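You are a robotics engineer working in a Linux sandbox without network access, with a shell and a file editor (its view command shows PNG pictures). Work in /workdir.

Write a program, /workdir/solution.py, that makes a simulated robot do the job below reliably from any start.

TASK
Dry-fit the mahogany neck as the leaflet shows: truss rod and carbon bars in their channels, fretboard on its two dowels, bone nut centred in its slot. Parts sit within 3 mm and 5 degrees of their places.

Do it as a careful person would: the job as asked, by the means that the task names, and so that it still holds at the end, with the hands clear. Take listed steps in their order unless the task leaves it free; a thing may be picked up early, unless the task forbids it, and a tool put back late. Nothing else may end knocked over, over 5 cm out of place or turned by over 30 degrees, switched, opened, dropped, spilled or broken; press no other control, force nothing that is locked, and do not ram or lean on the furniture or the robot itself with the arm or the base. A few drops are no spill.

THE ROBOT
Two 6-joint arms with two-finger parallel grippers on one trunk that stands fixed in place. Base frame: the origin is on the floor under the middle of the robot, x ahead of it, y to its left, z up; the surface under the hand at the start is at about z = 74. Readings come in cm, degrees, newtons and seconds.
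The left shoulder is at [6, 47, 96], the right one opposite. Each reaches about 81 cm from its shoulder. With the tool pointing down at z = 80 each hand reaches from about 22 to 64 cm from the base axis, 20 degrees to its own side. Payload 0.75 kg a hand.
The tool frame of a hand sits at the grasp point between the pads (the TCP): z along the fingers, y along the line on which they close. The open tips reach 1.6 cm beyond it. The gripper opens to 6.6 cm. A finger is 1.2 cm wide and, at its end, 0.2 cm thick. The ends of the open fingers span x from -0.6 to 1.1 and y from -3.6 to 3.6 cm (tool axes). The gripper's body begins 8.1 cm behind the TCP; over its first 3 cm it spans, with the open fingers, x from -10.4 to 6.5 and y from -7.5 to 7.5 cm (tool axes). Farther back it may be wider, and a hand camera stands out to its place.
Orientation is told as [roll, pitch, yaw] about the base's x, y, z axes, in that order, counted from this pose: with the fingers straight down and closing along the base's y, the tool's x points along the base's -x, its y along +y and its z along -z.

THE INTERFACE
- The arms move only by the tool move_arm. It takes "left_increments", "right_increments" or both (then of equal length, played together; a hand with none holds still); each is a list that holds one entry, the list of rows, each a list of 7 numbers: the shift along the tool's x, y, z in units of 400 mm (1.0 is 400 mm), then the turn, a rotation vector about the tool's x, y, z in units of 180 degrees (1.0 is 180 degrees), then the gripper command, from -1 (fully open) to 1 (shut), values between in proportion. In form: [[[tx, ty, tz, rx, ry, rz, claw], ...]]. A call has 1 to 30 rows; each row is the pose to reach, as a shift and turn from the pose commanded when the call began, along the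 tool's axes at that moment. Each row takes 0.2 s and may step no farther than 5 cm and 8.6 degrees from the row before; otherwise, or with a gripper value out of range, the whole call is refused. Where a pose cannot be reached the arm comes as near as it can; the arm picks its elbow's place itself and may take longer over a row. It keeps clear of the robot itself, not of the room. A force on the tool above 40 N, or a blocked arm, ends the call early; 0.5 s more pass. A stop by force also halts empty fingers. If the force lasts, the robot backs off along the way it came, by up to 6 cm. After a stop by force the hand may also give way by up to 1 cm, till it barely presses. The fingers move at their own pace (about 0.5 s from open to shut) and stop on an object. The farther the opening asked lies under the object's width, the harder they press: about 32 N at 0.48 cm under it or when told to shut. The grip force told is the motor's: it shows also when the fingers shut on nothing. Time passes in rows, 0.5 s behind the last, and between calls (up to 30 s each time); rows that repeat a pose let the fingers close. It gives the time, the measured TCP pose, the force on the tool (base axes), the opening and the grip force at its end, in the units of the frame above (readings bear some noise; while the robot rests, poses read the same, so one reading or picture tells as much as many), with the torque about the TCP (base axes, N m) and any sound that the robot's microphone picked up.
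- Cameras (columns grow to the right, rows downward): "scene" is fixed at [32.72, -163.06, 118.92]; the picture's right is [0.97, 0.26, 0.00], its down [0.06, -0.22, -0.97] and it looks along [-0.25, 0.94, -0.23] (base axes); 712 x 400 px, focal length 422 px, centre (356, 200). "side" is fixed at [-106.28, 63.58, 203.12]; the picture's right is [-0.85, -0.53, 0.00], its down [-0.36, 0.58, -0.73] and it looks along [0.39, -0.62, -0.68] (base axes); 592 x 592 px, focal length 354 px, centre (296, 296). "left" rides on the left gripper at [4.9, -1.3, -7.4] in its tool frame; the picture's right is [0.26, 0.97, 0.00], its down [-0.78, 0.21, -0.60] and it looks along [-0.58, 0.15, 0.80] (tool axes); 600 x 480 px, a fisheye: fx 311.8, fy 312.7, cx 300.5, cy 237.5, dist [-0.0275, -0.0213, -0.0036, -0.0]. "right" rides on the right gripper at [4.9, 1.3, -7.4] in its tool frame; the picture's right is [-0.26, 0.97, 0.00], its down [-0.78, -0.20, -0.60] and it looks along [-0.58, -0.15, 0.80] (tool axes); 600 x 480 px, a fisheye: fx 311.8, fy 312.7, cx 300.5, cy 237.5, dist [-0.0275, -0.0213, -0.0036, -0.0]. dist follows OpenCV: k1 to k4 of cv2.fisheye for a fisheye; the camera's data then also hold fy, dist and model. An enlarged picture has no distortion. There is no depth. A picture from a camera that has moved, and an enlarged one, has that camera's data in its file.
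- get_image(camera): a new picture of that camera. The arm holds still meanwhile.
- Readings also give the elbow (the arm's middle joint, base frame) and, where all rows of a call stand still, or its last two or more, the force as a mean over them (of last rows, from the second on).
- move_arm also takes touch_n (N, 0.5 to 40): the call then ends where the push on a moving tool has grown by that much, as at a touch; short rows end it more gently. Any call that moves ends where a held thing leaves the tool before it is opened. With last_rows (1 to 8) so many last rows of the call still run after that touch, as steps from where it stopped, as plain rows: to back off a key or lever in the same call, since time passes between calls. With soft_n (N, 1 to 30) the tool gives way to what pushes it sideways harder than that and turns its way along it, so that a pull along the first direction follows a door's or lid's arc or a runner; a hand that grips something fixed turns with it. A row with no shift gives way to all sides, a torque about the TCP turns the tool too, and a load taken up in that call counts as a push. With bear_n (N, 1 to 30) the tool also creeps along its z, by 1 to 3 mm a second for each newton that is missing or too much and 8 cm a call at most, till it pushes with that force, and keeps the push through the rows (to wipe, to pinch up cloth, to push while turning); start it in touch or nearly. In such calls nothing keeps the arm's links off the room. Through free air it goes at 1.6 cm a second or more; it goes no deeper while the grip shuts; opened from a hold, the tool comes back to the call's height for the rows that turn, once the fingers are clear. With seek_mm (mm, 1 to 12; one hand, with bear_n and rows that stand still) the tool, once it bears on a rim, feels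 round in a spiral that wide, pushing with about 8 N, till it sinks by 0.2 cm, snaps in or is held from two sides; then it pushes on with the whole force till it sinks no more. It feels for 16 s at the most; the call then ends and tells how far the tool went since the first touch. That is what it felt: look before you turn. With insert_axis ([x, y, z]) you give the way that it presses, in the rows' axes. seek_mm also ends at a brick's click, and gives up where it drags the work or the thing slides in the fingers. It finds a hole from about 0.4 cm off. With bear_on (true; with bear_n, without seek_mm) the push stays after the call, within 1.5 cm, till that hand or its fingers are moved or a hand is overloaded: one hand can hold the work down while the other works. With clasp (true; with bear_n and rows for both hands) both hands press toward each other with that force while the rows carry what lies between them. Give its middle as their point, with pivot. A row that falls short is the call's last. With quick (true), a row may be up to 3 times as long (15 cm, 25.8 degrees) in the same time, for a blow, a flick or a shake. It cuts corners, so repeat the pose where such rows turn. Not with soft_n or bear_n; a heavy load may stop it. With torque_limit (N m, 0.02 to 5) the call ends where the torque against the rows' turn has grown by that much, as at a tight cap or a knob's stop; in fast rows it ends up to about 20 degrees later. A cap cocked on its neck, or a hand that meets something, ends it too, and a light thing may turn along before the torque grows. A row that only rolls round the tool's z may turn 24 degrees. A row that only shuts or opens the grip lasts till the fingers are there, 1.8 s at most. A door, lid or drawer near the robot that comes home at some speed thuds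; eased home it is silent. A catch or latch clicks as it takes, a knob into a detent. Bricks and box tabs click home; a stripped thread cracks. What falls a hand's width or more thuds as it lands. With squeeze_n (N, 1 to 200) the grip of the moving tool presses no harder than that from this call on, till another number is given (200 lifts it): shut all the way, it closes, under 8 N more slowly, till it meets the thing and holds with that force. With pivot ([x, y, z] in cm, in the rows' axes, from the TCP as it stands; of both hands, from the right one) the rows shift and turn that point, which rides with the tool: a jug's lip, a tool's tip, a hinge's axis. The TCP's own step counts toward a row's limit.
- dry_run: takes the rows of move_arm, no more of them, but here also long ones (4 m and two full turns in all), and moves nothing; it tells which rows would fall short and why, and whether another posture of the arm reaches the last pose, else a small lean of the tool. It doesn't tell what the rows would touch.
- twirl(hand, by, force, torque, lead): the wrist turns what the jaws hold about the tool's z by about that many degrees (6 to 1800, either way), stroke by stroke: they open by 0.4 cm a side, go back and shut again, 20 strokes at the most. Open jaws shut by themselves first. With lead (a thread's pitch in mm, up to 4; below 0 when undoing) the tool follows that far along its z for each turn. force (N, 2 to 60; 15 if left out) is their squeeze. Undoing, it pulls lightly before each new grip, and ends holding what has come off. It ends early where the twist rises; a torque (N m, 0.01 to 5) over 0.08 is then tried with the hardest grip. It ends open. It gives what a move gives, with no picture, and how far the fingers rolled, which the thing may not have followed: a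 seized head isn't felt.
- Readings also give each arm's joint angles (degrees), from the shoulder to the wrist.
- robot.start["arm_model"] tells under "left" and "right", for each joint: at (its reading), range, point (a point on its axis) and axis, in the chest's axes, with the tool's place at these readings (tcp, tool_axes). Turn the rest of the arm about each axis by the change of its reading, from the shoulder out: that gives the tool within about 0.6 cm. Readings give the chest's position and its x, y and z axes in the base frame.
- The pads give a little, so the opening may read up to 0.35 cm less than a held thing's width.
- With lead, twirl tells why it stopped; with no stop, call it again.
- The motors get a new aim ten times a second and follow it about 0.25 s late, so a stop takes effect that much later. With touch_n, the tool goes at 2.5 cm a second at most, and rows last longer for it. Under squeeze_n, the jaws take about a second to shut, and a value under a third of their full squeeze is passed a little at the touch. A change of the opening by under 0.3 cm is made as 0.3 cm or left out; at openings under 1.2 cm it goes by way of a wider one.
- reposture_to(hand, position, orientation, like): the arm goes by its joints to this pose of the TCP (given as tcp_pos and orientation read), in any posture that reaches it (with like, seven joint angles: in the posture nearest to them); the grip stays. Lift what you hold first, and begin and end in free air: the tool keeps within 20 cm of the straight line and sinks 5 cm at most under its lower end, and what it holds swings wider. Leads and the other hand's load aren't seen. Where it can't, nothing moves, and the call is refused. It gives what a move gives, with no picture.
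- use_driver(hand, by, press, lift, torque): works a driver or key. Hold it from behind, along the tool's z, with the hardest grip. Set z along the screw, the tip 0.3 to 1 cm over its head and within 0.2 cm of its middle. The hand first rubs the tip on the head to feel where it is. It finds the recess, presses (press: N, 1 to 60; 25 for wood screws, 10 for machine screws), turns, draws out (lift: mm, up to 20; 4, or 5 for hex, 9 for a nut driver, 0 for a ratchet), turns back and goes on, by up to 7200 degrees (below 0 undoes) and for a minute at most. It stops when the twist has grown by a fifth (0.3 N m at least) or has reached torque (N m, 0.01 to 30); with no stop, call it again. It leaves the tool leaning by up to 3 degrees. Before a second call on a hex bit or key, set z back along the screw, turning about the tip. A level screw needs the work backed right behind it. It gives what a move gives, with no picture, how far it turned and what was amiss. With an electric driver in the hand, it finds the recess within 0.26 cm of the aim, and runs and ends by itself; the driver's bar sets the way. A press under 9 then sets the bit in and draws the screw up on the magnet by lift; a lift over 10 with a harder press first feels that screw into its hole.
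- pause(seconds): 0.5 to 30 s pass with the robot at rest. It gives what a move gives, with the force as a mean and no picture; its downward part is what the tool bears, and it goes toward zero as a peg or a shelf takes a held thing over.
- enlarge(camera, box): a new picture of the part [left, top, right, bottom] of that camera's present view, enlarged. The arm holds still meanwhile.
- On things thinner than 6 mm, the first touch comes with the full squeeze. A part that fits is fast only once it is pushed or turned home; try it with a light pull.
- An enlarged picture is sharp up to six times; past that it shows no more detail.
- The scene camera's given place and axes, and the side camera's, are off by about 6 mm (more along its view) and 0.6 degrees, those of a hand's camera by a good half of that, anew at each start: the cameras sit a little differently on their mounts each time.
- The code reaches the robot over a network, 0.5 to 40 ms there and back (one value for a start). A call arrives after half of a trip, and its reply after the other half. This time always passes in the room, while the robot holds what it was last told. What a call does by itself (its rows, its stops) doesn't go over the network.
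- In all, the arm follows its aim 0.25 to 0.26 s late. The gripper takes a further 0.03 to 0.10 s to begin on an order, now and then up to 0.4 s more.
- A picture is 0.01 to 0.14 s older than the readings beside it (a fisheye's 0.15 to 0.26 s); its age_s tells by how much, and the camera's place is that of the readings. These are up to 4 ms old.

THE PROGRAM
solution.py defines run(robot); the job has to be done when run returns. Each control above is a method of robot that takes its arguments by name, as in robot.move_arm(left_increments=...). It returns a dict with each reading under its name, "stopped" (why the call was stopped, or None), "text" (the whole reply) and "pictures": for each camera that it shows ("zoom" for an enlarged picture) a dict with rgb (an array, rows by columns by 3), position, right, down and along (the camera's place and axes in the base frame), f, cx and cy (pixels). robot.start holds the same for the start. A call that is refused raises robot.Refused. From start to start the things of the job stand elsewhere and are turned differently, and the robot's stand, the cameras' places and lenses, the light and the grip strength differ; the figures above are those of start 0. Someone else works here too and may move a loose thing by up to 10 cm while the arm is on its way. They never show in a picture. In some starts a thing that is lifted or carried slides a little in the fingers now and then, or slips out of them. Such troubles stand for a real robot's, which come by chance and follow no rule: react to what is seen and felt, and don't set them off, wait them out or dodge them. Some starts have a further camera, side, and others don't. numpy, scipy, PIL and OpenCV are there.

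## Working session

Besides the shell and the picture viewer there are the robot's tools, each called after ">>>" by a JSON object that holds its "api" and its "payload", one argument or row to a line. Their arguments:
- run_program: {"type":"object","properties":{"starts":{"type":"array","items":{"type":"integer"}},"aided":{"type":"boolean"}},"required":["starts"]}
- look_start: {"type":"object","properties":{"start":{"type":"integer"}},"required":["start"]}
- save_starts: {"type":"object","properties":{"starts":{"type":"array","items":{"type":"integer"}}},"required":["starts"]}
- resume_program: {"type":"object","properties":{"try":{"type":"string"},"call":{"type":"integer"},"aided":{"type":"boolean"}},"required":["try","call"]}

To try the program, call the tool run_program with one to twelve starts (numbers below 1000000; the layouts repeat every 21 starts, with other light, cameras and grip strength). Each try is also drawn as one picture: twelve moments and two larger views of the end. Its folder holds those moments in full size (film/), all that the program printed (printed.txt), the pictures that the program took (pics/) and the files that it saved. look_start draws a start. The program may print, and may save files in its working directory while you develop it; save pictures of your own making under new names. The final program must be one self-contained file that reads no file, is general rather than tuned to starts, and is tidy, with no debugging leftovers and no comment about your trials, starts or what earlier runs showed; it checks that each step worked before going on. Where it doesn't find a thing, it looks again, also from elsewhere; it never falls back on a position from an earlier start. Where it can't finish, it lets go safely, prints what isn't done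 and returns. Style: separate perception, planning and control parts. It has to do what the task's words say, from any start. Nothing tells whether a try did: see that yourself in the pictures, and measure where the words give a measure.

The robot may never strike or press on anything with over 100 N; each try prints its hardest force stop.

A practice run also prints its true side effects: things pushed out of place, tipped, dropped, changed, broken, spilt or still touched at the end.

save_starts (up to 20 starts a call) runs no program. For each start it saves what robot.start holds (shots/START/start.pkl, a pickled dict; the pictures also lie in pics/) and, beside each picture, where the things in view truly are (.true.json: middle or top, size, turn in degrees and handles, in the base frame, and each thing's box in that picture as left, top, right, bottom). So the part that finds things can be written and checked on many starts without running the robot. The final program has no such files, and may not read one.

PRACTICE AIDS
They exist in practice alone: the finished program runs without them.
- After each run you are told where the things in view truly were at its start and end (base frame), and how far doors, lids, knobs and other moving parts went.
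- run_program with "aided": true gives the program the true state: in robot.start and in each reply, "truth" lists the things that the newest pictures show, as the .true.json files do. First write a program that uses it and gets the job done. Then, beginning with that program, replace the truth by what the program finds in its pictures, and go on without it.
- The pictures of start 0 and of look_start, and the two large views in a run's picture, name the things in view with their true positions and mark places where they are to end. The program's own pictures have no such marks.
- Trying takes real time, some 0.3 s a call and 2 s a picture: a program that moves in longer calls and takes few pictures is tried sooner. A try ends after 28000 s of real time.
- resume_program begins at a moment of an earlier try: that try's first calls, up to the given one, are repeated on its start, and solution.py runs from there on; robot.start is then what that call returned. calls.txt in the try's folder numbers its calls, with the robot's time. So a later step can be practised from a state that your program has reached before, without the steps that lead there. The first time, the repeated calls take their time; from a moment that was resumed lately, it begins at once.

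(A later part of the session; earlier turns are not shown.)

```bash
cd /workdir && cat src/80_job.py
```

```text
# ======================================================================================================
# The job: takes each part to its seat, and checks every step
# ======================================================================================================
class Fitter(Workshop):
    """Fits the parts in the leaflet's order. It keeps count of what it moves to get at them, so that nothing strays far."""
    PATIENCE = 12

    def __init__(self, robot):
        super().__init__(robot)
        self.rakes, self.shoves, self.pulled = 0, 0, 0.0

    def take(self, part, transfer):
        """Grips a part where it lies."""
        hand, kind, grasp = transfer.hand, part.kind, shifted(transfer.grasp["tool"], part.lift * Z)
        part.place, part.width, part.stubborn = transfer.start, transfer.grasp["width"], False
        up = way_out(part.place @ grasp)
        self.go(hand, shifted(part.place @ grasp, 3.5 * up))
        hand.busy = True
        hand.grip(roomy_width(part.place @ grasp, part.width, self.solids(part)))
        marks = point(grasp, TIP) + np.outer((0, 0.2, -0.2), kind.shape.axis * kind.shape.size)
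        slack = [(0.06, 0.06, 0.04), (0.1, 0.2, 0.1), (0.1, 0.2, 0.1)]
        self.measure(hand, part, marks, slack, kind.doubt, origin(part.place), to_grip=True)
        tool = part.place @ grasp
        if finger_room(tool, part.width, self.solids(part)) < -0.1:
            raise Trouble(f"there is no room to grip the {kind.name}")
        tips = np.array([(x, side * hand.opening / 2, TIP_Z) for x in TIP_X for side in (-1, 1)])
        above = 0.9 + part.width * abs(tool[2, 1])
        hand.glide(shifted(tool, above * up))
        hand.settle(tips, carry(tool, tips) + above * up, np.full(tips.shape, 0.1), up)
        hand.nudge(np.outer(np.linspace(0, -above, 5)[1:], up))
        hand.settle(tips, carry(tool, tips), np.tile((0.08, 0.08, 0.05), (4, 1)), up, first=0)
        slip = twist_between(inverse(grasp), inverse(hand.tool) @ part.place, TIP) * (1, 0, 1, 0, 1, 0)
        hand.grip(0)
        hold = twisted(inverse(grasp), slip, TIP)
        hand.held, part.hold, part.home = part, flush_hold(hold, kind.shape) if any(kind.cants) else hold, part.place
        self.note("gripped", hand, part)
        self.check_grip(hand)

    def pick(self, part, transfer):
        """Takes a part and lifts it clear."""
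        self.take(part, transfer)
        transfer.hand.rise(2.5 + part.overhang, way_out(transfer.hand.tool))
        self.check_grip(transfer.hand)

    def check_grip(self, hand):
        """Makes sure that the hand has its part. One that has twisted over between the pads is put down on the spot."""
        part = hand.held
        if not part or hand.opening < max(0.6 * part.width - 0.1, part.width - 1):
            if part and hand.opening > 0.2:
                hand.push(12, 8)
                self.release(hand)
            hand.held = None
            raise Trouble(f"the {hand.side} hand has lost its part")

    def measure_held(self, hand, marks):
        self.check_grip(hand)
        part, turned = hand.held, np.kron(np.eye(2), hand.tool[:3, :3])
        part.place = hand.tool @ part.hold
        doubt = turned @ np.diag(part.kind.looseness ** 2) @ turned.T
        self.measure(hand, part, marks, part.kind.slack, doubt, point(hand.tool, TIP))

    def release(self, hand):
        part, hand.held = hand.held, None
        part.place = hand.tool @ part.hold
        hand.grip(open_width(part.width))
        hand.rise(3.5, way_out(hand.tool))

    def marks(self, hand, kind, goal):
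        """A kind's marks; of a long one, the first is at the end that the other hand sees best."""
        marks = np.array(kind.marks, float)
        if kind.long and point(goal, marks[0])[1] * self.end_of(hand) > point(goal, marks[1])[1] * self.end_of(hand):
            marks[:2] = marks[1::-1]
        return marks

    def offsets(self, part, goal, marks):
        offsets = carry(part.place, marks) - carry(goal, marks)
        self.note("offsets", part, offsets)
        return offsets

    def hover(self, hand, place, marks, height, scale):
        """Settles the held part so far above a place."""
        part = hand.held
        hand.settle(carry(part.hold, marks), carry(place, marks) + height * Z, scale * np.array(part.kind.slack))

    def line_up(self, hand, place, marks):
        """Brings the held part close above a place, till the pictures agree that it is there."""
        part = hand.held
        height = 0.35 if part.kind.long else 0.7
        for _ in range(3):
            hand.glide(shifted(place, (height + 0.35) * Z) @ inverse(part.hold))
            self.hover(hand, place, marks, height, 3)
            expected = part.hold
            self.measure_held(hand, marks)
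            if norm(carry(part.hold, marks) - carry(expected, marks)).max() < (0.45 if part.kind.long else 0.25):
                return

    def set_down(self, hand, place):
        """Lays the held part on a free place."""
        part = hand.held
        marks = self.marks(hand, part.kind, place)
        place = canted(hand, place, point(place, marks[0]))
        self.go(hand, shifted(place, (2 + part.overhang) * Z) @ inverse(part.hold))
        with suppress(Trouble):
            self.measure_held(hand, marks)
        self.check_grip(hand)
        hand.glide(shifted(place, 0.9 * Z) @ inverse(part.hold))
        self.hover(hand, place, marks, 0.5, 3)
        hand.nudge(np.outer(np.arange(1, 8) * 0.1, -Z))
        self.release(hand)

    def room_to_sink(self, hand, goal):
        """How far the held part can go down to its goal before the fingers touch something."""
        part = hand.held
        grip = point(inverse(part.hold), TIP)
        drop = max(0, point(part.place, grip)[2] - point(goal, grip)[2])
        return drop - min(drop, release_height(shifted(hand.tool, -drop * Z), part.width, self.solids(part), drop))

    def rock_in(self, hand, goal, marks, onward):
        """Rocks a rod or bar down if it has found its groove; tells whether it will drop into place when it is let go."""
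        part, kind = hand.held, hand.held.kind
        self.measure_held(hand, marks)
        offsets = self.offsets(part, goal, marks)
        for _ in range(2 if offsets[0, 2] < kind.seat - 0.15 and abs(offsets[0] @ kind.across) < 0.25 else 0):
            slide = onward * (0.22 - offsets[0] @ onward)
            depth = self.room_to_sink(hand, goal) + 0.25
            hand.nudge(np.vstack([np.linspace(0, slide, 5)[1:], slide + wiggle(kind.across, depth)]))
            self.measure_held(hand, marks)
            offsets = self.offsets(part, goal, marks)
            if np.all(offsets[:, 2] < (0.65 * kind.seat, kind.seat + 0.75)) and abs(offsets[:, :2]).max() < 0.25:
                return True
        return False

    def push_in(self, hand, goal, marks):
        """Pushes a small part down from above its seat, and tells whether it is well in. For a dowel, that is felt."""
        part, kind = hand.held, hand.held.kind
        if kind.backoff:
            hand.slide(kind.backoff * kind.onward)
        part.place = hand.tool @ part.hold
        foot = point(part.place, (0, 0, marks[0, 2]))
        above = origin(part.place)[2] - origin(goal)[2] - kind.seat
        depth = self.room_to_sink(hand, goal)
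        if kind is NUT_KIND:
            depth = max(depth, above + 0.12) + 0.1
        inside = hand.sink(foot, depth, kind.across, 0.3, kind.firmness, above + 0.2) - above
        self.note("inside", round(inside, 2))
        if kind is DOWEL_KIND:
            return inside > 0.45
        for _ in range(3 if inside > 0.04 else 0):
            self.measure_held(hand, marks)
            offsets = self.offsets(part, goal, marks)
            height = offsets[:2, 2].mean()
            if height > kind.seat - 0.08 or abs(offsets[:2, 1]).max() > (0.15 if height > 0.17 else 0.3):
                return False
            if abs(offsets[0, 0]) < 0.12:
                return True
            hand.slide(-offsets[0, 0] * X)
        return False

    def thread_on(self, hand, goal, marks):
        """Steers the fretboard down once one of its holes is on a dowel; tells whether both have got there."""
        part, kind = hand.held, hand.held.kind
        for last in (False, False, False, True):
            self.measure_held(hand, marks)
            offsets = self.offsets(part, goal, marks)[:2]
            threaded = (offsets[:, 2] < kind.seat - 0.15) & (norm(offsets[:, :2]) < 0.25)
            if threaded.all() and (last or offsets[:, 2].max() < kind.seat / 2):
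                return True
            if last or not threaded.any():
                return False
            slide = -X * offsets[~threaded, 0].sum() / 2
            depth = self.room_to_sink(hand, goal) + 0.1
            hand.nudge(np.vstack([np.linspace(0, slide, 3)[1:], slide + wiggle(kind.across, depth)]))

    def seat(self, hand, goal):
        """Offers the held part to its seat, one end first if it is long, till it is so far in that it can be let go."""
        part = hand.held
        kind, marks = part.kind, self.marks(hand, part.kind, goal)
        onward = unit(point(goal, marks[0]) - point(goal, marks[1])) if kind.onward is None else kind.onward
        self.go(hand, shifted(entry_pose(hand, goal, marks, onward), 1.5 * Z) @ inverse(part.hold))
        self.measure_held(hand, marks)
        entry = entry_pose(hand, goal, marks, onward)
        if not kind.long:
            lowest = shifted(entry, kind.backoff * onward - kind.seat * Z) @ inverse(part.hold)
            room = kind.seat - release_height(lowest, part.width, self.solids(part), 1)
            self.note("room", round(room, 2))
            if room < 0.02:
                part.lift = min(0.2, part.lift + 0.1)
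                raise Trouble(f"the {kind.name} is gripped too low")
        drift = np.zeros(3)
        for attempt in range(7):
            self.line_up(hand, entry, marks)
            if kind.long:
                aside, shifts = feeling(kind.across, attempt)
                self.hover(hand, shifted(entry, aside - drift), marks, 0.15, 1)
                self.offsets(Part(kind, hand.tool @ part.hold), entry, marks)
                hand.nudge(shifts)
                done = self.thread_on(hand, goal, marks) if kind is BOARD_KIND else self.rock_in(hand, goal, marks, onward)
            else:
                self.hover(hand, shifted(entry, scatter(kind.across, attempt)), marks, 0.2, 1)
                self.offsets(Part(kind, hand.tool @ part.hold), entry, marks)
                done = self.push_in(hand, goal, marks)
            if done:
                return self.release(hand)
            if kind is BOARD_KIND:
                drift = np.clip(drift + 0.5 * self.offsets(part, goal, marks)[0] * (1, 1, 0), -0.25, 0.25)
            hand.nudge(wiggle(kind.across, -1.0, 0.15)[1::2])
            hand.rise(kind.seat)
        for dowel in (other for other in self.parts if kind is BOARD_KIND and other.kind is DOWEL_KIND):
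            dowel.goal = None
        raise Trouble(f"the {kind.name} does not go in")

    def poise(self, hand, tool, opening):
        """Brings a hand's fingertips exactly to a tool pose."""
        self.go(hand, shifted(tool, 3.2 * Z))
        hand.grip(opening)
        self.look(hand)
        tips = np.array([(x, 0, TIP_Z) for x in TIP_X])
        hand.glide(shifted(tool, 0.8 * Z))
        hand.settle(tips, carry(tool, tips), np.tile((0.06, 0.06, 0.12), (2, 1)))

    def stroke(self, hand, tool, way, distance, solids):
        """Sets shut fingertips down at a tool pose, and draws them up to the solids and on by a distance; returns the hand."""
        self.poise(hand, tool, 0)
        hand.glide(shifted(tool, (free_travel(tool, 0, way, solids) + distance) * way), 0.4, free=False)
        hand.glide(shifted(hand.tool, 0.4 * (Z - way)), free=False)
        hand.rise(3.5)
        hand.grip(FULL_OPENING)
        return hand

    def rake(self, edge, way, distance):
        """Draws a thing along from behind a point of its upper edge; returns the hand."""
        tools = fingertip_poses([edge - gap * way - 0.45 * Z for gap in (0.7, 1.0, 1.3)], range(0, 360, 15))
        small = [solid.grown(0.2) for part in self.parts if not part.kind.long and part.place is not None
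                 for solid in part.shape.solids_at(part.place)]
        hand, tool = plan_touch(self.hands, tools, 0, self.solids() + small, 0.12, (distance + 0.5) * way)
        return self.stroke(hand, tool, way, distance, self.solids())

    def rake_board(self, board, swing, distance):
        """Swings the fretboard on its rest by its far edge; returns the hand, or None if none can reach."""
        for y in np.sign(board[:3, 1] @ swing.along) * np.array([10, 16, 22]):
            edge = point(board, (-board_half_width(y) * np.sign(board[:3, 0] @ swing.way), y, 0.3))
            with suppress(OutOfReach):
                return self.rake(edge, swing.way, distance * (BOARD_SPAN + abs(y)) / (2 * BOARD_SPAN))
        return None

    def pull(self, swing, distance):
        """Takes the fretboard's rest by the end of a cross bar, and swings it; returns the hand."""
        hand, tool = swing.plan_pull(self.hands, self.solids(), distance)
        self.poise(hand, tool, swing.OPENING)
        inward = min(1.0, free_travel(tool, swing.OPENING, -swing.way, self.solids()))
        hand.glide(shifted(tool, -inward * swing.way), 0.3, free=False)
        hand.grip(0)
        hand.glide(swing(hand.tool, distance), 0.4, free=False)
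        hand.grip(swing.OPENING)
        hand.rise(4, -hand.tool[:3, 2])
        return hand

    def draw_nearer(self, part):
        """Swings one end of the fretboard toward the robot, on its rest or with it, if that helps; tells whether it does."""
        rest, hand, start = self.stands.get(BOARD_REST), self.nearer_hand(origin(part.place)), part.place
        if rest is None or not lies_on_rest(start) or abs(point(inverse(rest), origin(start))[0]) > 4.5:
            return False
        swing, distance, pulled = plan_swing(self.hands, hand, rest, start, self.solids(part, BOARD_REST), self.rakes, self.pulled)
        if distance < 0.5:
            return False
        hand = self.pull(swing, distance) if pulled else self.rake_board(start, swing, distance)
        if not hand:
            return False
        self.rakes, self.pulled = self.rakes + (not pulled), self.pulled + pulled
        self.stands[BOARD_REST] = swing(rest, pulled)
        part.place, *others = (swing(start, share * distance) for share in (1, 0.8, 0.6, 0.4, 0.2, 0))
        self.measure(hand, part, np.array(part.kind.marks), part.kind.slack, spread(0.5, (0.15, 0.15, 1.5)), origin(part.place), others)
        if pulled:
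            rest = part.place @ inverse(start) @ rest
            self.stands[BOARD_REST] = pose(origin(rest) * (1, 1, 0), levelled(rest))
        return True

    def heave(self, part):
        """Lifts the fretboard by its heel and swings it about its other end onto the neck; tells whether it can."""
        if part.place[1, 1] < 0.8 or not 9.5 < abs(point(part.place, Y * BOARD_LENGTH / 2)[0]) < 19:
            return False
        solids = [solid.grown(0.15) for solid in self.solids(part)]
        transfer = plan_transfer(self.hands, BOARD_BY_ITS_HEEL, part.place, heaving_poses(part.place)[-1], solids, 0)
        self.note("plan", part, transfer)
        hand = transfer.hand
        if not hand:
            return False
        self.take(part, transfer)
        for place in heaving_poses(part.place):
            hand.glide(place @ inverse(part.hold), 0.8, point(hand.tool @ part.hold, Y * BOARD_LENGTH / 2), free=False)
            self.check_grip(hand)
        self.release(hand)
        hand.busy = False
        self.take_stock()
        return True

    def rake_free(self, part):
        """Draws the fretboard toward the robot from a place where it cannot be gripped; tells whether it can."""
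        side = np.sign(part.place[0, 0])
        way = -side * part.place[:3, 0]
        distance = raking_room(part.place, np.maximum(way, (-1, -1, 0)), self.solids(part))
        for y in signed(-5, -10, -15) if distance > 1 and self.rakes < 8 else ():
            with suppress(OutOfReach):
                self.rake(point(part.place, (side * board_half_width(y), y, 0.3)), unit(way * (1, 1, 0)), distance)
                self.rakes += 1
                self.take_stock()
                return True
        return False

    def plan_righting(self, lying, hand):
        """How the truss rod is best rolled upright on its rest: from a flat stretch of that or else from a notch."""
        solids = self.solids()
        for aside in (2.75, 4.2) if ROD_REST in self.stands else ():
            transfers = (plan_transfer(self.hands, ROD_BY_ITS_CORNERS, start, goal, solids, 0)
                         for start, goal in righting_moves(self.stands[ROD_REST], aside)
                         if is_free(LYING_ROD, start, solids, 0) and is_free(LYING_ROD, goal, solids, 0)
                         and (easiest_pose(hand, start, solids) is not None if hand else self.plan(lying, lying.place, start, 0).hand))
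            transfer = min(transfers, key=lambda transfer: transfer.cost, default=Transfer())
            if transfer.hand:
                return transfer
        raise OutOfReach("the truss rod cannot be turned upright")

    def stand_up(self, rod, hand=None):
        """Turns the truss rod, which lies on its side and may be in a hand already, upright.

        It is laid on its rest, taken anew with the hand leaning one way, and put down with the hand leaning the other way.
        """
        lying = replace(rod, kind=ROD_ON_ITS_SIDE, width=LYING_ROD.size[0])
        rod.earlier, rod.place, rod.on_its_side = rod.place, None, False
        if hand:
            hand.held = lying
        righting = self.plan_righting(lying, hand)
        self.note("plan", lying, righting)
        if not hand:
            fetching = self.plan(lying, lying.place, righting.start, seat=0)
            hand = fetching.hand
            self.pick(lying, fetching)
        self.set_down(hand, righting.start)
        hand.busy = False
        self.pick(lying, righting)
        self.set_down(righting.hand, righting.goal)
        rod.place, righting.hand.busy = pose(origin(righting.goal) - 0.2 * Z, levelled(righting.goal)), False

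    def shove_block(self, part):
        """Shoves the dowel block away from a small part that is close beside it; tells whether it does."""
        block, body = self.stands.get(BLOCK), part.shape.solids_at(part.place)
        if block is None or self.shoves > 1 or clearance(carry(block, BLOCK.wires), body) > 1.3:
            return False
        sides = np.vstack([block[:3, :2].T, -block[:3, :2].T])
        way = sides[(sides @ (origin(block) - origin(part.place))).argmax()]
        middle = origin(block) - way * BLOCK.size[0] / 2 + Z * BLOCK.size[2] / 2
        edges = [middle + offset * np.cross(Z, way) for offset in signed(1, 2, 3)]
        edge = min(edges, key=lambda edge: norm(edge - middle) + 9 * (clearance(edge - 0.6 * way, body) < 0.7))
        if clearance(carry(shifted(block, 2.2 * way), BLOCK.wires), self.solids(BLOCK, part)) < 0.2:
            return False
        self.shoves += 1
        self.rake(edge + 0.12 * Z, way, 2.0)
        self.take_stock()
        return True

    def press(self, part, mark, depth, slide):
        """Presses a part down above one of its marks by some depth, and slides it.

        The tips meet a dowel with their long edge, since a corner would slip off it.
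        """
        spot = point(part.place, (*(0.9 * mark[:2]), 0)) + Z * part.shape.size[2] / 2
        tools = fingertip_poses([spot + 0.25 * Z], range(0, 360, 15), X if part.kind is DOWEL_KIND else Y)
        if part.kind.long and slide.any():
            tools = tools[(abs(tools[:, 2, 0]) > 0.3) | (abs(tools[:, 1, 0]) > 0.9)]
        hand, tool = plan_touch(self.hands, tools, 0, self.solids(part))
        self.poise(hand, tool, 0)
        touch = point(hand.tool @ inverse(tool), spot + 0.25 * Z)
        hand.sink(touch, touch[2] - spot[2] + depth + 0.05, part.kind.across, 0.08, part.kind.firmness)
        if slide.any():
            hand.nudge(np.outer(np.arange(1, 8 if part.kind.long else 3) * 0.15, -Z))
            hand.slide(slide)
        hand.rise(3.5)
        hand.grip(2)
        return hand

    def straighten(self, nut):
        """Pushes a nut that leans, or stands beside its slot, back against the fretboard's end; returns the hand."""
        face = carry(nut.place, nut.shape.corners)[:, 1].max()
        return self.rake(np.array([origin(nut.place)[0], face, NECK_TOP + 0.85]), -Y, face - NUT_SLOT[1] + 0.2)

    def push_home(self, rod, distance):
        """Pushes the truss rod along its channel by its heel end, with the fingertips edgewise if they can; returns the hand."""
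        spots = point(rod.place, -Y * ROD.size[1] / 2) - np.outer((0.7, 1.0, 1.3), Y)
        try:
            hand, tool = plan_touch(self.hands, fingertip_poses(spots, (0, 180)), 0, self.solids(), 0.12)
        except OutOfReach:
            hand, tool = plan_touch(self.hands, fingertip_poses(spots, range(0, 360, 15)), 0, self.solids(), 0.12)
        return self.stroke(hand, tool, Y, distance + 0.3, ROD.solids_at(rod.place))

    def confirm(self, hand, part, goal):
        """Looks whether a part that was let go sits at its goal; presses it home if it stands proud or has slid."""
        kind, along = part.kind, goal[:3, 1] * (part.kind is not DOWEL_KIND)
        others = toppled(goal) if kind is DOWEL_KIND else shifted(goal, -np.outer(np.arange(0.7, kind.play, 0.7), along))
        for extra in (0, 0.1, 0.2, 0.3, None):
            if kind is BAR_KIND and lies_flush(self.side_views(part, goal), goal, 0.2):
                part.place = part.goal = goal
                return
            marks, last, part.place = self.marks(hand, kind, goal), part.place, goal
            hand.busy = True
            self.measure(hand, part, marks, kind.slack, kind.doubt, origin(goal), [last, *others])
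            hand.busy = False
            offsets = self.offsets(part, goal, marks)
            heights, slid = offsets[:, 2], offsets.mean(axis=0) @ along
            astray = abs(offsets - slid * along)[:, :2].max()
            if heights.min() < -0.3 or astray > (0.9 if kind is NUT_KIND else 0.45) or abs(slid) > 1.5 + kind.play:
                break
            askew, short = kind is NUT_KIND and nut_is_askew(offsets), kind.play > 0 and slid < -0.15
            if heights.max() < 0.18 and np.all(abs(offsets[:, :2]) < kind.tolerance) and not (askew or short and extra == 0):
                part.goal = goal
                return
            if extra is None:
                break
            if askew:
                hand = self.straighten(part)
            elif short and slid < -0.4 and heights.max() < 0.3:
                hand = self.push_home(part, -slid)
            else:
                slide = (0.3 * short - slid) * along * (abs(slid) > 0.15)
                hand = self.press(part, marks[heights[:2].argmax()], max(0, heights[:2].max()) + extra, slide)
        raise Trouble(f"the {kind.name} is not seated")

    def stand_by(self, part):
        """Brings the hand that is nearer to a part to where it sees it."""
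        hand = self.nearer_hand(origin(part.place))
        self.view_from(hand, origin(part.place), np.array([-10, 0, 20]))
        return hand

    def free_goals(self, kind):
        taken = [origin(part.goal) for part in self.parts if part.kind is kind and part.goal is not None]
        return [goal for goal in kind.goals if all(norm(origin(goal) - spot) > 0.5 for spot in taken)]

    def plan(self, part, start, goal, seat=None, limit=25.0):
        seat = part.kind.seat if seat is None else seat
        return plan_transfer(self.hands, part.kind, start, goal, self.solids(part), seat, limit)

    def can_take_out(self, part, goal):
        """A dowel is never taken out of its seat again: when it sticks, the neck comes up with it."""
        return part.kind is not DOWEL_KIND and self.plan(part, part.place, goal).hand is not None

    def places_for(self, part, attitude=UPRIGHT):
        """Free places for a part. On the rod's rest it keeps away from small parts that stand higher than that."""
        small = [solid for other in self.parts if not other.kind.long and other.place is not None
                 for solid in other.shape.solids_at(other.place) if solid.corners[:, 2].max() > ROD_REST.size[2] - 0.1]
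        solids = self.solids(part) + [solid.grown(0.8) for solid in small if part.kind.long]
        return resting_places(part, self.stands.get(ROD_REST), solids, attitude)

    def relay(self, part, goals, limit=25.0, attitude=UPRIGHT):
        """Moves a part to a place from which a goal costs less than the limit; tells whether there was one."""
        for place in self.places_for(part, attitude):
            if any(self.plan(part, place, goal, limit=limit).hand for goal in goals):
                transfer = self.plan(part, part.place, place, seat=0)
                if transfer.hand:
                    self.note("plan", part, transfer)
                    self.pick(part, transfer)
                    self.set_down(transfer.hand, transfer.goal)
                    part.place, transfer.hand.busy = place, False
                    return True
        return False

    def make_easier(self, part, goals, cost):
        """Does something that makes it easier to fetch a part; tells whether there was anything."""
        if part.kind is BOARD_KIND and self.draw_nearer(part):
            return True
        if self.relay(part, goals, min(25, cost - 1.5)):
            return True
        if part.fallen and np.isinf(cost) and self.relay(part, self.places_for(part)[:8], attitude=part.shape.stances[1][0]):
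            return True
        if part.kind is BOARD_KIND and np.isinf(cost):
            return self.heave(part) or self.rake_free(part)
        return not part.kind.long and self.shove_block(part)

    def advance(self, kind):
        """Seats one part of a kind, or makes that easier: by clearing it of small parts, or by moving it."""
        self.note("state")
        loose = [part for part in self.parts if part.goal is None and part.place is not None]
        goals = self.free_goals(kind)
        for part, goal in itertools.product((part for part in loose if part.kind is kind), goals):
            goal = part.nearest(goal)
            if part.on_its_side:
                return self.stand_up(part)
            if part.engages(goal) and not (part.stubborn and self.can_take_out(part, goal)):
                part.stubborn = True
                return self.confirm(self.stand_by(part), part, goal)
        options = [(self.plan(part, part.place, goal), part) for part in loose if part.kind is kind for goal in goals]
        if not options:
            raise Trouble(f"the {kind.name} was not found")
        transfer, part = min(options, key=lambda option: option[0].cost)
        for small in (small for small in loose if kind.long and not small.kind.long):
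            if clearance(carry(small.place, small.shape.wires), part.shape.solids_at(part.place)) < 0.3:
                if self.relay(small, small.kind.goals):
                    return
        if transfer.cost > kind.ease and self.make_easier(part, goals, transfer.cost):
            return
        self.note("plan", part, transfer)
        if not transfer.hand:
            raise Trouble(f"the {kind.name} is out of reach")
        self.pick(part, transfer)
        if kind is ROD_KIND and transfer.hand.opening > 0.72:
            return self.stand_up(part, transfer.hand)
        self.seat(transfer.hand, transfer.goal)
        self.confirm(transfer.hand, part, transfer.goal)

    def fit_all(self, kind):
        for _ in range(10):
            if not self.free_goals(kind):
                return
            self.advance(kind)
        raise Trouble(f"the {kind.name} does not get nearer to its seat")

    def put_back(self, hand):
        """Frees a hand: its part goes back to where it was, or to a free place."""
        part = hand.held
        solids = self.solids(part)
        free = self.places_for(part)
        places = (easiest_pose(hand, place, solids) for place in ((part.home, *free) if part.kind in (ROD_KIND, BAR_KIND) else (*free, part.home)))
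        with suppress(Trouble):
            hand.rest()
            self.check_grip(hand)
            for place in itertools.islice((place for place in places if place is not None), 5):
                with suppress(Trouble):
                    hand.rise(1.5)
                    return self.set_down(hand, place)
                self.check_grip(hand)
            hand.push(12, 8)
            self.release(hand)

    def let_go(self):
        """Puts down what the hands hold, and takes them away."""
        for hand in self.hands:
            if hand.held:
                self.put_back(hand)
            hand.held, hand.busy = None, False
        for hand in self.hands:
            with suppress(Trouble):
                self.park(hand)

    def work(self):
        """Does the job, and takes stock anew after each setback; returns the kinds that are left undone."""
        for _ in range(self.PATIENCE):
            try:
                self.take_stock()
                for kind in KINDS:
                    self.fit_all(kind)
                break
            except Trouble as trouble:
                print(f"Setback: {trouble}.")
            finally:
                self.let_go()
        return [kind for kind in KINDS if self.free_goals(kind)]


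def run(robot):
    undone = Fitter(robot).work()
    print("Not fitted: " + ", ".join(kind.name for kind in undone) + "." if undone else "All parts are seated.")
```

```bash
cd /workdir && cat src/70_workshop.py; cat hooks.py
```

```text
# ======================================================================================================
# The workshop: both hands, what is known of the bench, and how that knowledge is got
# ======================================================================================================
class Workshop:
    """The two hands and what is known of the things on the bench."""
    SURVEY = (((0, 24), (0, 0)), ((-19, 29), (-12, 4)), ((-19, 15), (-13, 0)), ((-19, 1), (-12, -4)), ((-13, 18), (10, 0)),
              ((-10, -4), (0, -3)), ((9, 4), (-2, -4)), ((10, 26), (0, 8)), ((10, 16), (-14, 0)))

    def __init__(self, robot):
        self.hands = [Hand(robot, "right"), Hand(robot, "left")]
        self.hands[0].partner, self.hands[1].partner = self.hands[::-1]
        self.parts = [Part(kind) for kind in KINDS for _ in kind.goals]
        self.leaflet = leaflet_solid(np.array([(15, -35, 0), (15, 35, 0)]))
        self.stands = {}
        self.surveys = 0

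    def solids(self, *without):
        """All known bodies on the bench, but for the given parts, stands or the neck."""
        things = [(shape, place) for shape, place in ((NECK, pose()), *self.stands.items()) if shape not in without]
        things += [(part.shape, part.place) for part in self.parts if part.place is not None and part not in without]
        deck = DECK.at(self.hands[0].calibration.mounting())
        return [self.leaflet, deck, *HARDWARE_TRAY, *(solid for shape, place in things for solid in shape.solids_at(place))]

    def screens(self, kind, part=None):
        """All that may hide a part. A long one that lies flush in its channel still shows its upper edges."""
        return self.solids(NECK, part) + [solid.grown(-0.13 * kind.long) for solid in NECK.solids]

    def park(self, hand):
        """Takes an empty hand up and back to its own side."""
        home, route = home_posture(hand), None
        if hand.calibration.tools and norm(hand.q - home) > 5 * DEG:
            hand.rise(max(0.1, 9 - origin(hand.tool)[2]))
            route = plan_route(hand, hand.calibration.tool(home), self.solids(), hand.partner)
        hand.follow(joint_steps(hand.q, home) if route is None else route)
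        if hand.stopped:
            hand.start_afresh(home)
        hand.grip(FULL_OPENING)

    def go(self, hand, *goals):
        """Moves a hand to the first of the tool poses that it can get to; if need be, free hands make way first."""
        for idle in (None, *(free for free in (hand.partner, hand) if not free.busy)):
            if idle:
                self.park(idle)
            routes = (plan_route(hand, goal, self.solids(hand.held), hand.partner) for goal in goals)
            route = next((route for route in routes if route is not None), None)
            if route is not None:
                return hand.follow(route)
        self.note("noway", hand, goals)
        raise Trouble(f"there is no way for the {hand.side} hand")

    def look(self, hand, spots=()):
        """Takes a wide picture and enlargements of (spot, radius), and finds the hand's true pose from the neck.

        The last fit leaves out the jig's cross edges, since the neck has some play along it.
        """
        other = hand.partner
        arm = gripper_solids(other.tool, other.opening)
        wide = hand.picture()
        wide.screens = arm
        views = [wide] + [hand.zoom(wide, np.array(spot, float), radius) for spot, radius in spots
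                          if wide.shows(spot + np.array([0 * Z, X, -X, Y, -Y]) * radius / 3, 25).sum() > 1]
        for view in views:
            view.screens = [solid.grown(0.06) for solid in self.solids(NECK)] + arm
            view.fingers += [finger.at(inverse(view.place) @ other.tool) for finger in finger_solids(other.opening)]
        tool, doubt = hand.calibration.tool(wide.q), hand.calibration.doubt(wide.q)
        error = np.sqrt(np.trace(doubt[:3, :3]) + np.trace(doubt[3:, 3:]) * wide.eye[2] ** 2)
        fit = fit_shape(views, NECK, pose(), 4 * doubt, narrowing(0.3), origin(tool))
        if error > 0.45 or fit.quality < 0.6:
            guess = search_neck(wide, pose(), 2 + min(2 * error, 4), np.arange(-4, 4.1, 1), (-3, 0, 3), 0.15)
            second = fit_shape(views, NECK, guess, 4 * doubt + np.diag(spread(0.5, 1) ** 2), narrowing(0.5), origin(tool))
            fit = max(fit, second, key=lambda fit: fit.quality)
        self.note("look", hand, views, fit, error)
        correction = pose()
        if fit.quality > 0.55 and fit.count > 120:
            fit = fit_shape(views, BARE_NECK, fit.place, spread(0.15, 0.3), narrowing(0.15), origin(tool))
            correction, doubt = inverse(fit.place), np.linalg.inv(fit.information / 12 + np.linalg.inv(doubt))
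            hand.calibration.learn(wide.q, correction @ tool, np.linalg.inv(fit.information + np.diag(spread(3, 6) ** -2)))
        for view in views:
            view.place, view.doubt, view.screens = correction @ view.place, repivoted(doubt, -origin(tool)), arm
        return views

    def note(self, *what):
        pass

    def calibrate_camera(self, hand):
        """Finds the camera's true place on the hand from the fingertips in its picture."""
        wide = hand.picture()
        tips = [hand.zoom(wide, point(hand.tool, (0.3, y, 1.0)), 1.7) for y in (-3.3, 3.3)]
        for view in tips:
            view.place, view.fingers = pose(), []
        shape = Shape([], fingertip_edges(hand.opening), fuzz=0.001)
        for shift in sorted(itertools.product(signed(1), signed(1), signed(0.7, 1.4, 2.1)), key=norm):
            guess = shifted(inverse(hand.told_mount), np.multiply(shift, (0.45, 0.45, 1)))
            fit = fit_shape(tips, shape, guess, spread((0.4, 0.4, 0.8), 0.4), narrowing(0.6), 0 * Z)
            if fit.support > 0.85:
                hand.mount = inverse(fit.place)
                self.note("mount", twist_between(hand.told_mount, hand.mount, origin(hand.mount)), shift, fit.support)
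                return True
        return False

    def sight_neck(self, hand, guesses, shift, closely):
        """Starts the hand's calibration afresh from a search for the neck; returns the fit."""
        wide, fits = hand.picture(), []
        fitted = [solid.grown(0.1) for part in self.parts if part.goal is not None for solid in part.shape.solids_at(part.goal)]
        shape = Shape(NECK.solids + fitted, NECK.edges, fuzz=NECK.fuzz)
        for guess in guesses:
            guess = search_neck(wide, guess, shift, np.arange(-15, 15.1, 1.5), (-3, 0, 3), 0.3)
            guess = search_neck(wide, guess, 3, np.arange(-2, 2.1, 0.5), (-2, -1, 0, 1, 2), 0.15)
            fits.append(fit_shape([wide], shape, guess, spread(1.5, 3), narrowing(0.6), wide.eye))
            if fits[-1].quality > 0.75:
                break
        fit = max(fits, key=lambda fit: fit.support + fit.quality)
        if closely:
            spots = [point(fit.place, (0, y, NECK_TOP)) for y in ((13, 26) if self.end_of(hand) > 0 else (-29, -22))]
            views = [wide] + [hand.zoom(wide, spot, 7) for spot in spots]
            fit = fit_shape(views, shape, fit.place, spread(1.5, 3), narrowing(0.6), wide.eye)
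        self.note("first", hand, [wide], fit)
        if fit.support > 0.55 and fit.count > 100:
            neck = inverse(hand.calibration.mounting()) @ fit.place
            seen = inverse(fit.place) @ hand.calibration.tool(wide.q)
            level = pose((*origin(neck)[:2], 74), turn(np.arctan2(neck[1, 0], neck[0, 0]), Z))
            hand.calibration = Calibration(hand.linkage, inverse(level))
            hand.calibration.learn(wide.q, seen, np.diag(spread(0.2, 0.4) ** 2))
        return fit

    def find_neck(self, hand):
        """Ties the hand's camera to its fingertips, and the arm to the neck."""
        side = np.sign(hand.linkage.shoulder[1])
        for x, y, lean in ((40, 16, 14), (44, 24, 22), (36, 8, 6), (40, 32, 12), (46, 12, 22), (30, 20, 0)):
            hand.calibration = Calibration(hand.linkage, pose())
            tool = pose((x, side * y - 8, 98), turn(np.pi - lean * DEG, Y))
            hand.follow(joint_steps(hand.q, hand.linkage.inverse(tool)))
            hand.rest()
            if not self.calibrate_camera(hand):
                continue
            self.sight_neck(hand, [pose((53, -10, 74), turn(heading, Z)) for heading in (0, np.pi)], 24, False)
            if hand.calibration.tools and self.face_landmark(hand):
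                fit = self.sight_neck(hand, [pose()], 12, True)
                if fit.quality > 0.65 and fit.cross_count > 25:
                    return
        hand.calibration = Calibration(hand.linkage, pose())
        raise Trouble("the neck was not found")

    def knows_neck(self, hand):
        """Tells whether the neck is where the hand's calibration has it."""
        if not hand.calibration.tools or not self.face_landmark(hand):
            return False
        wide, spot = hand.picture(), self.landmark(hand)
        wide.screens = [solid.grown(0.06) for solid in self.solids(NECK)]
        fits = (fit_shape([wide], shape, pose(), spread(0.4, 0.6), narrowing(0.5), wide.eye) for shape in (NECK, NECK_SURROUND))
        return any(fit.quality > 0.6 and norm(point(fit.place, spot) - spot) < 0.4 for fit in fits)

    def landmark(self, hand):
        return np.array([-2, 21 * self.end_of(hand) - 3, NECK_TOP])

    def face_landmark(self, hand):
        """Brings the hand's camera over its end of the neck; tells whether it gets there."""
        with suppress(Trouble):
            self.view_from(hand, self.landmark(hand), 28 * Z)
            return True
        return False

    def end_of(self, hand):
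        """+1 for the hand at the neck's head, -1 for the one at its heel."""
        return np.sign(hand.linkage.shoulder[1] * hand.calibration.base[1, 1])

    def nearer_hand(self, spot):
        return min(self.hands, key=lambda hand: norm(point(hand.calibration.mounting(), hand.linkage.shoulder) - spot))

    def view_from(self, hand, spot, offset):
        """Brings the hand's camera near to a place beside a spot, and turns it to the spot."""
        other = hand.partner
        options = viewpoints(hand, spot, self.solids(), other, [other.q])
        options.sort(key=lambda option: option[2] + norm(option[0] - spot - offset) / 3)
        hand.grip(FULL_OPENING)
        self.go(hand, *(tool for _, tool, _ in options[:5]))
        hand.rest()

    def survey(self):
        """Pictures of the whole bench, each place from several sides, and from other sides at each call.

        The front edge is always seen from before it, so that a part there shows against the bench.
        """
        views, angle = [], self.surveys * 100 * DEG
        self.surveys += 1
        for hand in self.hands:
            self.park(hand.partner)
            if not self.knows_neck(hand):
                self.find_neck(hand)
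            mirror = (1, self.end_of(hand), 1)
            for place, offset in self.SURVEY:
                spot = np.array([*place, 0.0]) * mirror
                swing = turn(angle if on_bench(spot, 5) else 0.6 * np.sin(angle), Z)
                self.view_from(hand, spot, swing @ (*offset, 27) * mirror)
                views += self.look(hand, [(spot + 6 * Y, 11), (spot - 6 * Y, 11)])
        return views

    def take_stock(self):
        """Finds the stands and every part that is not seated."""
        views = self.survey()
        loose = [part for part in self.parts if part.goal is None]
        for view in views:
            view.screens = NECK.solids[:3]
        chart = Chart(views)
        self.leaflet = chart.leaflet() or self.leaflet
        chart.erase(self.leaflet)
        for shape, yaws in ((BLOCK, np.arange(0, 90, 3)), (ROD_REST, np.arange(-90, 90, 2))):
            for score, place in chart.search(shape, yaws, [0], 4, [])[:1]:
                lift = place[2, 3] + shape.corners[:, 2].min()
                if score > 0.55 and lift < 0.35:
                    place = shifted(place, -lift * Z)
                    self.stands[shape] = fit_shape(near_views(views, shape, place), shape, place,
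                                                   spread((0.5, 0.5, 0.01), (0.01, 0.01, 3)), narrowing(0.6)).place
        for part in (part for part in loose if part.place is not None):
            part.earlier, part.place = part.place, None
        rest = self.stands.pop(BOARD_REST, None) if any(part.kind is BOARD_KIND for part in loose) else None
        for kind in (BOARD_KIND, ROD_KIND, BAR_KIND, NUT_KIND, DOWEL_KIND):
            if kind is NUT_KIND:
                sticks = [carry(part.place, np.outer((-0.5, 0.5), part.shape.size * Y)) for part in self.parts
                          if part.kind in (ROD_KIND, BAR_KIND) and part.place is not None]
                for view in views:
                    view.screens = NECK.solids[:3]
                chart = Chart(views, sticks)
                chart.erase(self.leaflet)
            for part in (part for part in loose if part.kind is kind):
                self.identify(part, chart, views)
                self.note("found", part)
                if kind is BOARD_KIND:
                    self.place_rest(part.place, rest)

    def place_rest(self, board, earlier):
        """The fretboard's rest stays where it was, unless the fretboard is there now. At first it is hidden under that."""
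        if earlier is None:
            if board is not None and lies_on_rest(board):
                self.stands[BOARD_REST] = pose(origin(board) * (1, 1, 0), levelled(board))
        elif board is None or clearance(carry(board, BOARD.wires), BOARD_REST.solids_at(earlier)) > -0.38:
            self.stands[BOARD_REST] = earlier

    def identify(self, part, chart, views):
        """Looks for a part that has no place yet. A long one does not come to lie the other way round."""
        kind, earlier = part.kind, part.earlier
        for view in views:
            view.screens = self.screens(kind)
        for goal in kind.goals if kind is BAR_KIND else ():
            if clearance(origin(goal), self.solids(NECK)) > 0.1 and lies_flush(views, goal, 0.6):
                part.place = goal
                return
        solids = self.solids() + [underpinned(other.shape.solids_at(other.place)[0]) for other in self.parts
                                  if kind is DOWEL_KIND and other.kind is BOARD_KIND and other.place is not None]
        yaws = kind.yaws
        if earlier is not None and kind in (ROD_KIND, BOARD_KIND):
            yaws = yaws[turn(yaws * DEG, Z) @ Y @ earlier[:3, 1] > 0]
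        found = chart.search(kind.shape, yaws, kind.tilts, 20 if kind.long else 40, solids)
        guesses = [place for score, place in found[:4 if kind.long else 10] if score > 0.15]
        guesses += [place @ pose(slide * Y) for place in guesses[:kind.long] for slide in (-1.2, -0.6, 0.6, 1.2)]
        if earlier is not None:
            guesses += [earlier, *(goal for goal in kind.goals if norm(origin(goal) - origin(earlier)) < 2.5)]
        fits = (fit_loose(near_views(views, kind.shape, guess), kind, guess) for guess in guesses)
        candidates = [(fit.quality * min(1, fit.count / 30) + chart.score(kind.shape, fit.place), fit)
                      for fit in fits if self.is_possible(kind, fit.place, solids)]
        for merit, fit in sorted(candidates, key=lambda entry: -entry[0])[:3]:
            self.note("candidate", kind, merit, fit)
            if not kind.long and merit > 0.5:
                fit = self.inspect(kind, fit.place)
            if fit.quality > 0.6 and merit > (0.9 if kind.long else 0.5) and self.is_possible(kind, fit.place, solids):
                part.place, part.on_its_side = fit.place, fit.on_its_side
                return

    def is_possible(self, kind, place, solids):
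        """Tells whether a part can be at a place: in no other thing and, if it is small, at its seat or free on the bench."""
        centre, others = origin(place), self.solids(NECK)
        if clearance(centre, others) < 0.1 or clearance(carry(place, kind.shape.wires), others) < -0.38:
            return False
        seated = any(norm(origin(goal) - centre) < 1.5 for goal in kind.goals)
        return kind.long or seated or (on_bench(centre + X, 0.4) and clearance(centre, solids) > 0)

    def inspect(self, kind, place):
        """Fits a small part to close pictures from two sides."""
        hand = self.nearer_hand(origin(place))
        self.park(hand.partner)
        views = []
        for offset in ((-14, 0, 20), (0, 16 * self.end_of(hand), 19)):
            self.view_from(hand, origin(place), np.array(offset))
            views += self.look(hand, [(origin(place), 4)])
        for view in views:
            view.screens = self.solids()
        fit = fit_shape(views, kind.shape, place, 2 * kind.doubt, narrowing(0.7))
        self.note("inspect", hand, views, fit, kind)
        return fit if fit.count > 30 else Fit(place, fit.information)

    def side_views(self, part, place):
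        """Low views across both ends of a long part."""
        views = []
        for hand in self.hands:
            hand.busy = False
        for spot in carry(place, np.outer((-0.35, 0.35), part.shape.size * Y)):
            hand = self.nearer_hand(spot)
            way = (point(hand.calibration.mounting(), hand.linkage.shoulder) - spot) * X
            self.view_from(hand, spot, 18 * unit(way) + 12 * Z)
            views += self.look(hand, [(spot, 5)])
        for view in views:
            view.screens = view.screens + self.screens(part.kind, part)
        self.note("side", views, place)
        return views

    def pictures_of(self, worker, part, marks, slack, to_grip):
        """Fresh views of a part, the other hand's from two sides and the worker's own.

        For a part that is to be gripped, they are placed by the worker's hand rather than by the neck.
        """
        kind, observer, looks = part.kind, worker.partner, []
        spots = [(spot, 3.5) for spot in carry(part.place, marks[:2 if kind.long else 1])]
        observer.grip(FULL_OPENING)
        for tools in best_viewpoints(observer, worker, kind.shape, part.place, marks, slack, self.solids(part)):
            with suppress(Trouble):
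                self.go(observer, *tools)
                observer.rest()
                looks += [(worker.q, view) for view in self.look(observer, spots)]
        views = self.look(worker, spots + [(point(worker.tool, TIP), 3.5)] * kind.long)
        for then, view in looks:
            if worker.held is part:
                view.place = worker.tool @ inverse(worker.calibration.tool(then)) @ view.place
            view.doubt = view.doubt + to_grip * views[0].doubt
        for view in views if to_grip else ():
            view.place, view.doubt = worker.calibration.tool(view.q) @ worker.mount, np.zeros((6, 6))
        views += [view for _, view in looks]
        for view in views:
            view.screens = view.screens + self.screens(kind, part)
        return views

    def measure(self, worker, part, marks, slack, doubt, pivot, others=(), to_grip=False):
        """Fits a part to fresh pictures: where it is thought to be, at the other poses, and where it may have slid to."""
        kind, held = part.kind, worker.held is part
        views = self.pictures_of(worker, part, marks, slack, to_grip)
        if held:
            part.place = worker.tool @ part.hold
        fit = max((fit_shape(views, kind.shape, place, doubt, narrowing(0.5), pivot) for place in (part.place, *others)),
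                  key=lambda fit: fit.merit * fit.quality)
        needed = fit.merit + 0.25 * abs(fit.merit) + 5
        for twist in kind.slips if held and fit.quality < 0.7 else ():
            slid = fit_shape(views, kind.shape, worker.tool @ twisted(part.hold, twist, TIP), doubt, narrowing(0.5), pivot)
            if slid.merit > max(needed, fit.merit):
                fit = slid
            if fit.quality > 0.85:
                break
        self.note("measure", worker, views, fit, part)
        if fit.quality < 0.5 or fit.count < 15:
            raise Trouble(f"the {kind.name} is not where it should be")
        part.place = fit.place
        if held:
            part.hold = inverse(worker.tool) @ part.place
import sys,pickle,time,os,traceback
sys.stdout=open('out.txt','w',buffering=1)
np.set_printoptions(precision=2,suppress=True,linewidth=200)
cv2.setNumThreads(1)
try:
    import ctypes
        for _n in('scipy_openblas_set_num_threads64_','scipy_openblas_set_num_threads','openblas_set_num_threads'):
            if hasattr(ctypes.CDLL(_l),_n):getattr(ctypes.CDLL(_l),_n)(1)
except Exception as _e:print(_e)
T0=time.time();os.makedirs('dbg',exist_ok=True);NOTE=[0]
def _l(v,n=2):return '['+' '.join('%g'%(round(x,n)+0) for x in np.ravel(v))+']'
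def _tw(t):return _l(t[:3])+_l(t[3:]/DEG,1)
def _pp(p):return '(%.2f %.2f %.2f) y%.1f p%.1f r%.1f'%(*origin(p),np.arctan2(-p[0,1],p[1,1])/DEG,np.arcsin(p[2,1].clip(-1,1))/DEG,np.arcsin(-p[2,0].clip(-1,1))/DEG) if p is not None else 'None'
def _vd(v):return vars(v)|dict(screens=[(s.corners,s.planes) for s in v.screens],fingers=[f.corners for f in v.fingers])
def _say(*a):
    if LAND[0]:print();LAND[0]=0
    print(f'[{NOTE[0]:3d} c{CALLS[0]} {time.time()-T0:.0f}s]',*a)
def _note(self,kind,*a):
    if kind=='land':
        k,m=a
        if k==0:print('      land',end='')
        print(' %.0f'%(abs(m[:,:2]).max()*100)+'/%.0f'%(m[np.abs(m[:,2]).argmax(),2]*100),end='');LAND[0]=1;return
    if kind=='sank':print('   sank %.0fN%s'%(a[0],_l(a[1])),end='');LAND[0]=1;return
    if kind=='state':
        pickle.dump(dict(hands=[{k:v for k,v in vars(h).items() if k not in('robot','partner','linkage','calibration','held')}|dict(cal={k:v for k,v in vars(h.calibration).items() if k!='linkage'}) for h in self.hands],parts=[(p.place,p.goal) for p in self.parts],leaflet=self.leaflet.corners,stands=[self.stands.get(s) for s in(BLOCK,ROD_REST,BOARD_REST)],surveys=self.surveys),open(f'dbg/state_{CALLS[0]}.pkl','wb'));return
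    if kind=='noway':
        h,G=a;_say('NOWAY',h.side,'q',(h.q/DEG).round(),'other',(h.partner.q/DEG).round(),[(h.calibration.joints(g)/DEG).round().tolist() for g in G[:2]],origin(G[0]) if G else '');return
    if LAND[0]:print();LAND[0]=0
    NOTE[0]+=1
    if kind in('look','first'):
        hand,views,fit=a[:3];t=tw(twist_between(np.eye(4),fit.place,origin(hand.tool)))
        _say(f'  {kind} {hand.side} n{len(views)} sup {fit.support:.2f}/{fit.count} x {fit.cross_support:.2f}/{fit.cross_count} d',t,np.round(a[3:],2),'eye',views[0].eye.round(0))
    elif kind in('measure','inspect'):
        hand,views,fit,p=a;k=p if kind=='inspect' else p.kind
        d=_tw(twist_between(p.place,fit.place,origin(p.place))) if kind=='measure' else ''
        _say(f'{kind} {k.name} sup {fit.support:.2f}/{fit.count} x {fit.cross_support:.2f}/{fit.cross_count}',_pp(fit.place),'d',d,'w %.2f'%hand.opening,_true(k,fit.place))
        pickle.dump(dict(views=[_vd(v) for v in views],place=fit.place,kind=k.name,guess=getattr(p,'place',None)),open(f'dbg/{NOTE[0]:03d}.pkl','wb'))
    elif kind=='side':
        V,g=a;o=[]
        for ys in (np.arange(-17,-8.,.5),np.arange(17,8.,-.5)):o+=['%.1f/%.1f'%(black_share(V,carry(g,[(0,y,.3) for y in ys]))[0],black_share(V,carry(g,[(x,y,.5) for y in ys for x in(-.18,.18)]))[1])]
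        _say('OFFSETS side',*o,_true(BAR_KIND,g));pickle.dump(dict(views=[_vd(v) for v in V],place=g,kind=BAR_KIND.name,guess=None),open(f'dbg/{NOTE[0]:03d}.pkl','wb'))
    elif kind=='mount':_say('mount',_tw(a[0]),a[1:])
    elif kind=='found':_say('found',a[0].kind.name,_pp(a[0].place))
    elif kind=='candidate':_say('  cand',a[0].name,'%.2f q%.2f/%d'%(a[1],a[2].quality,a[2].count),_pp(a[2].place),'SIDE'*a[2].on_its_side)
    elif kind=='plan':
        p,t=a
        if not t.hand:return _say('plan',p.kind.name,'NONE')
        g=t.grasp['tool'];J=t.hand.calibration.joints
        _say('plan',p.kind.name,t.hand.side,'cost %.1f'%t.cost,'tip',_l(point(g,TIP)),'z',_l(g[:3,2]),'y',_l(g[:3,1]),'q',_l(J(t.start@g)/DEG,0),_l(J(t.goal@g)/DEG,0),'to',_pp(t.goal).split(' p')[0])
    elif kind=='gripped':_say('gripped %.2f %.0fN'%(a[0].opening,a[0].squeeze))
    elif kind=='sunk':
        h,p,g,stop=a;_say('sunk stop %.2f'%stop,'by readings',(carry(h.tool@p.hold,p.kind.marks)-carry(g,p.kind.marks)).round(2).tolist())
    elif kind=='offsets':
        p,o=a;_say('OFFSETS' if p.hold is not None else 'hover',*map(_l,o))
    elif kind=='halt':_say('HALT',a[0].side,(a[1]['stopped'] or '')[11:95],a[1][a[0].side+'_ft_force'],[k for k in a[1] if 'reach' in k],'tip',_l(point(a[0].tool,TIP)))
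    else:_say(kind,*a)
LAND=[0];CALLS=[0]
Workshop.note=_note;Hand.note=_note;Fitter.PATIENCE=6
class _Robot:
    def __init__(s,r):s._r=r;s.start=r.start;s.Refused=r.Refused
    def __getattr__(s,n):
        CALLS[0]+=1;f=getattr(s._r,n)
        def g(**k):
            r=f(**k);t=r.get('truth')
            if t and r.get('pictures'):_truth(t)
            return r
        return g
TR={};NECK0=[]
def _truth(t):
    t=t['things'] if isinstance(t,dict) else t
    for nm in('truss rod','carbon bar','black dowel','dotted fretboard','top nut','mahogany neck'):
        L=[e for e in t if e['name'].endswith(nm)]
        if L:TR[nm]=(CALLS[0],L)
    if not NECK0 and 'mahogany neck' in TR:NECK0.append(TR['mahogany neck'][1][0])
def _true(k,place):
    L=[v for n,v in TR.items() if n.endswith(k.name)]
    if not L or 'mahogany neck' not in TR:return ''
    n=TR['mahogany neck'][1][0];c=np.array(n['centre']);R=turn(-(n['yaw']+90)*DEG,Z)
    P=[(R@(e['centre']-c)+(0,0,c[2]-74),e) for e in L[0][1]];p,e=min(P,key=lambda x:norm(x[0]-origin(place)))
    m=c-NECK0[0]['centre']
    return 'T%s y%d t%d'%(_l(p,1),e['yaw']-n['yaw'],e['tilt'])+(' old' if CALLS[0]-L[0][0]>3 else '')+(' NECK%s %d'%(_l(m,1),n['yaw']-NECK0[0]['yaw']) if abs(m).max()>.15 or n['yaw']!=NECK0[0]['yaw'] else '')
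_run=run
_init=Workshop.__init__;_stock0=Workshop.take_stock
def _resume(path):
    "dev: continue from a pickled state (file runs/RUN/dbg/state_CALL.pkl)"
    S=pickle.load(open(path,'rb'));CALLS[0]=int(path.split('_')[-1][:-4])
    def init(self,robot):
        robot.start=pickle.load(open(os.path.dirname(path)+'/start.pkl','rb'));_init(self,robot)
        for h,d in zip(self.hands,S['hands']):vars(h.calibration).update(d.pop('cal'));vars(h).update(d)
        for p,(a,b) in zip(self.parts,S['parts']):p.place,p.goal=a,b
        self.leaflet=Solid(S['leaflet']);self.stands={s:p for s,p in zip((BLOCK,ROD_REST,BOARD_REST),S['stands']) if p is not None};self.surveys=S['surveys']
    def stock(self):Workshop.take_stock=_stock0
    Workshop.__init__=init;Workshop.take_stock=stock
def run(robot):
    robot=_Robot(robot)
    if robot.start.get('truth'):_truth(robot.start['truth'])
    if 'arm_model' not in robot.start or CALLS[0] or os.path.exists('/workdir/resume.txt'):_resume(open('/workdir/resume.txt').read().strip())
    else:pickle.dump(robot.start,open('dbg/start.pkl','wb'))
    try:_run(robot)
    except Exception:print();print(traceback.format_exc())
    _say('END')
_survey0=Workshop.survey
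def _survey(self):
    V=_survey0(self)
    pickle.dump(dict(views=[_vd(v) for v in V],mounting=[h.calibration.mounting() for h in self.hands],parts=[(p.place,p.goal) for p in self.parts]),open(f'dbg/survey{self.surveys}.pkl','wb'))
    return V
Workshop.survey=_survey
```

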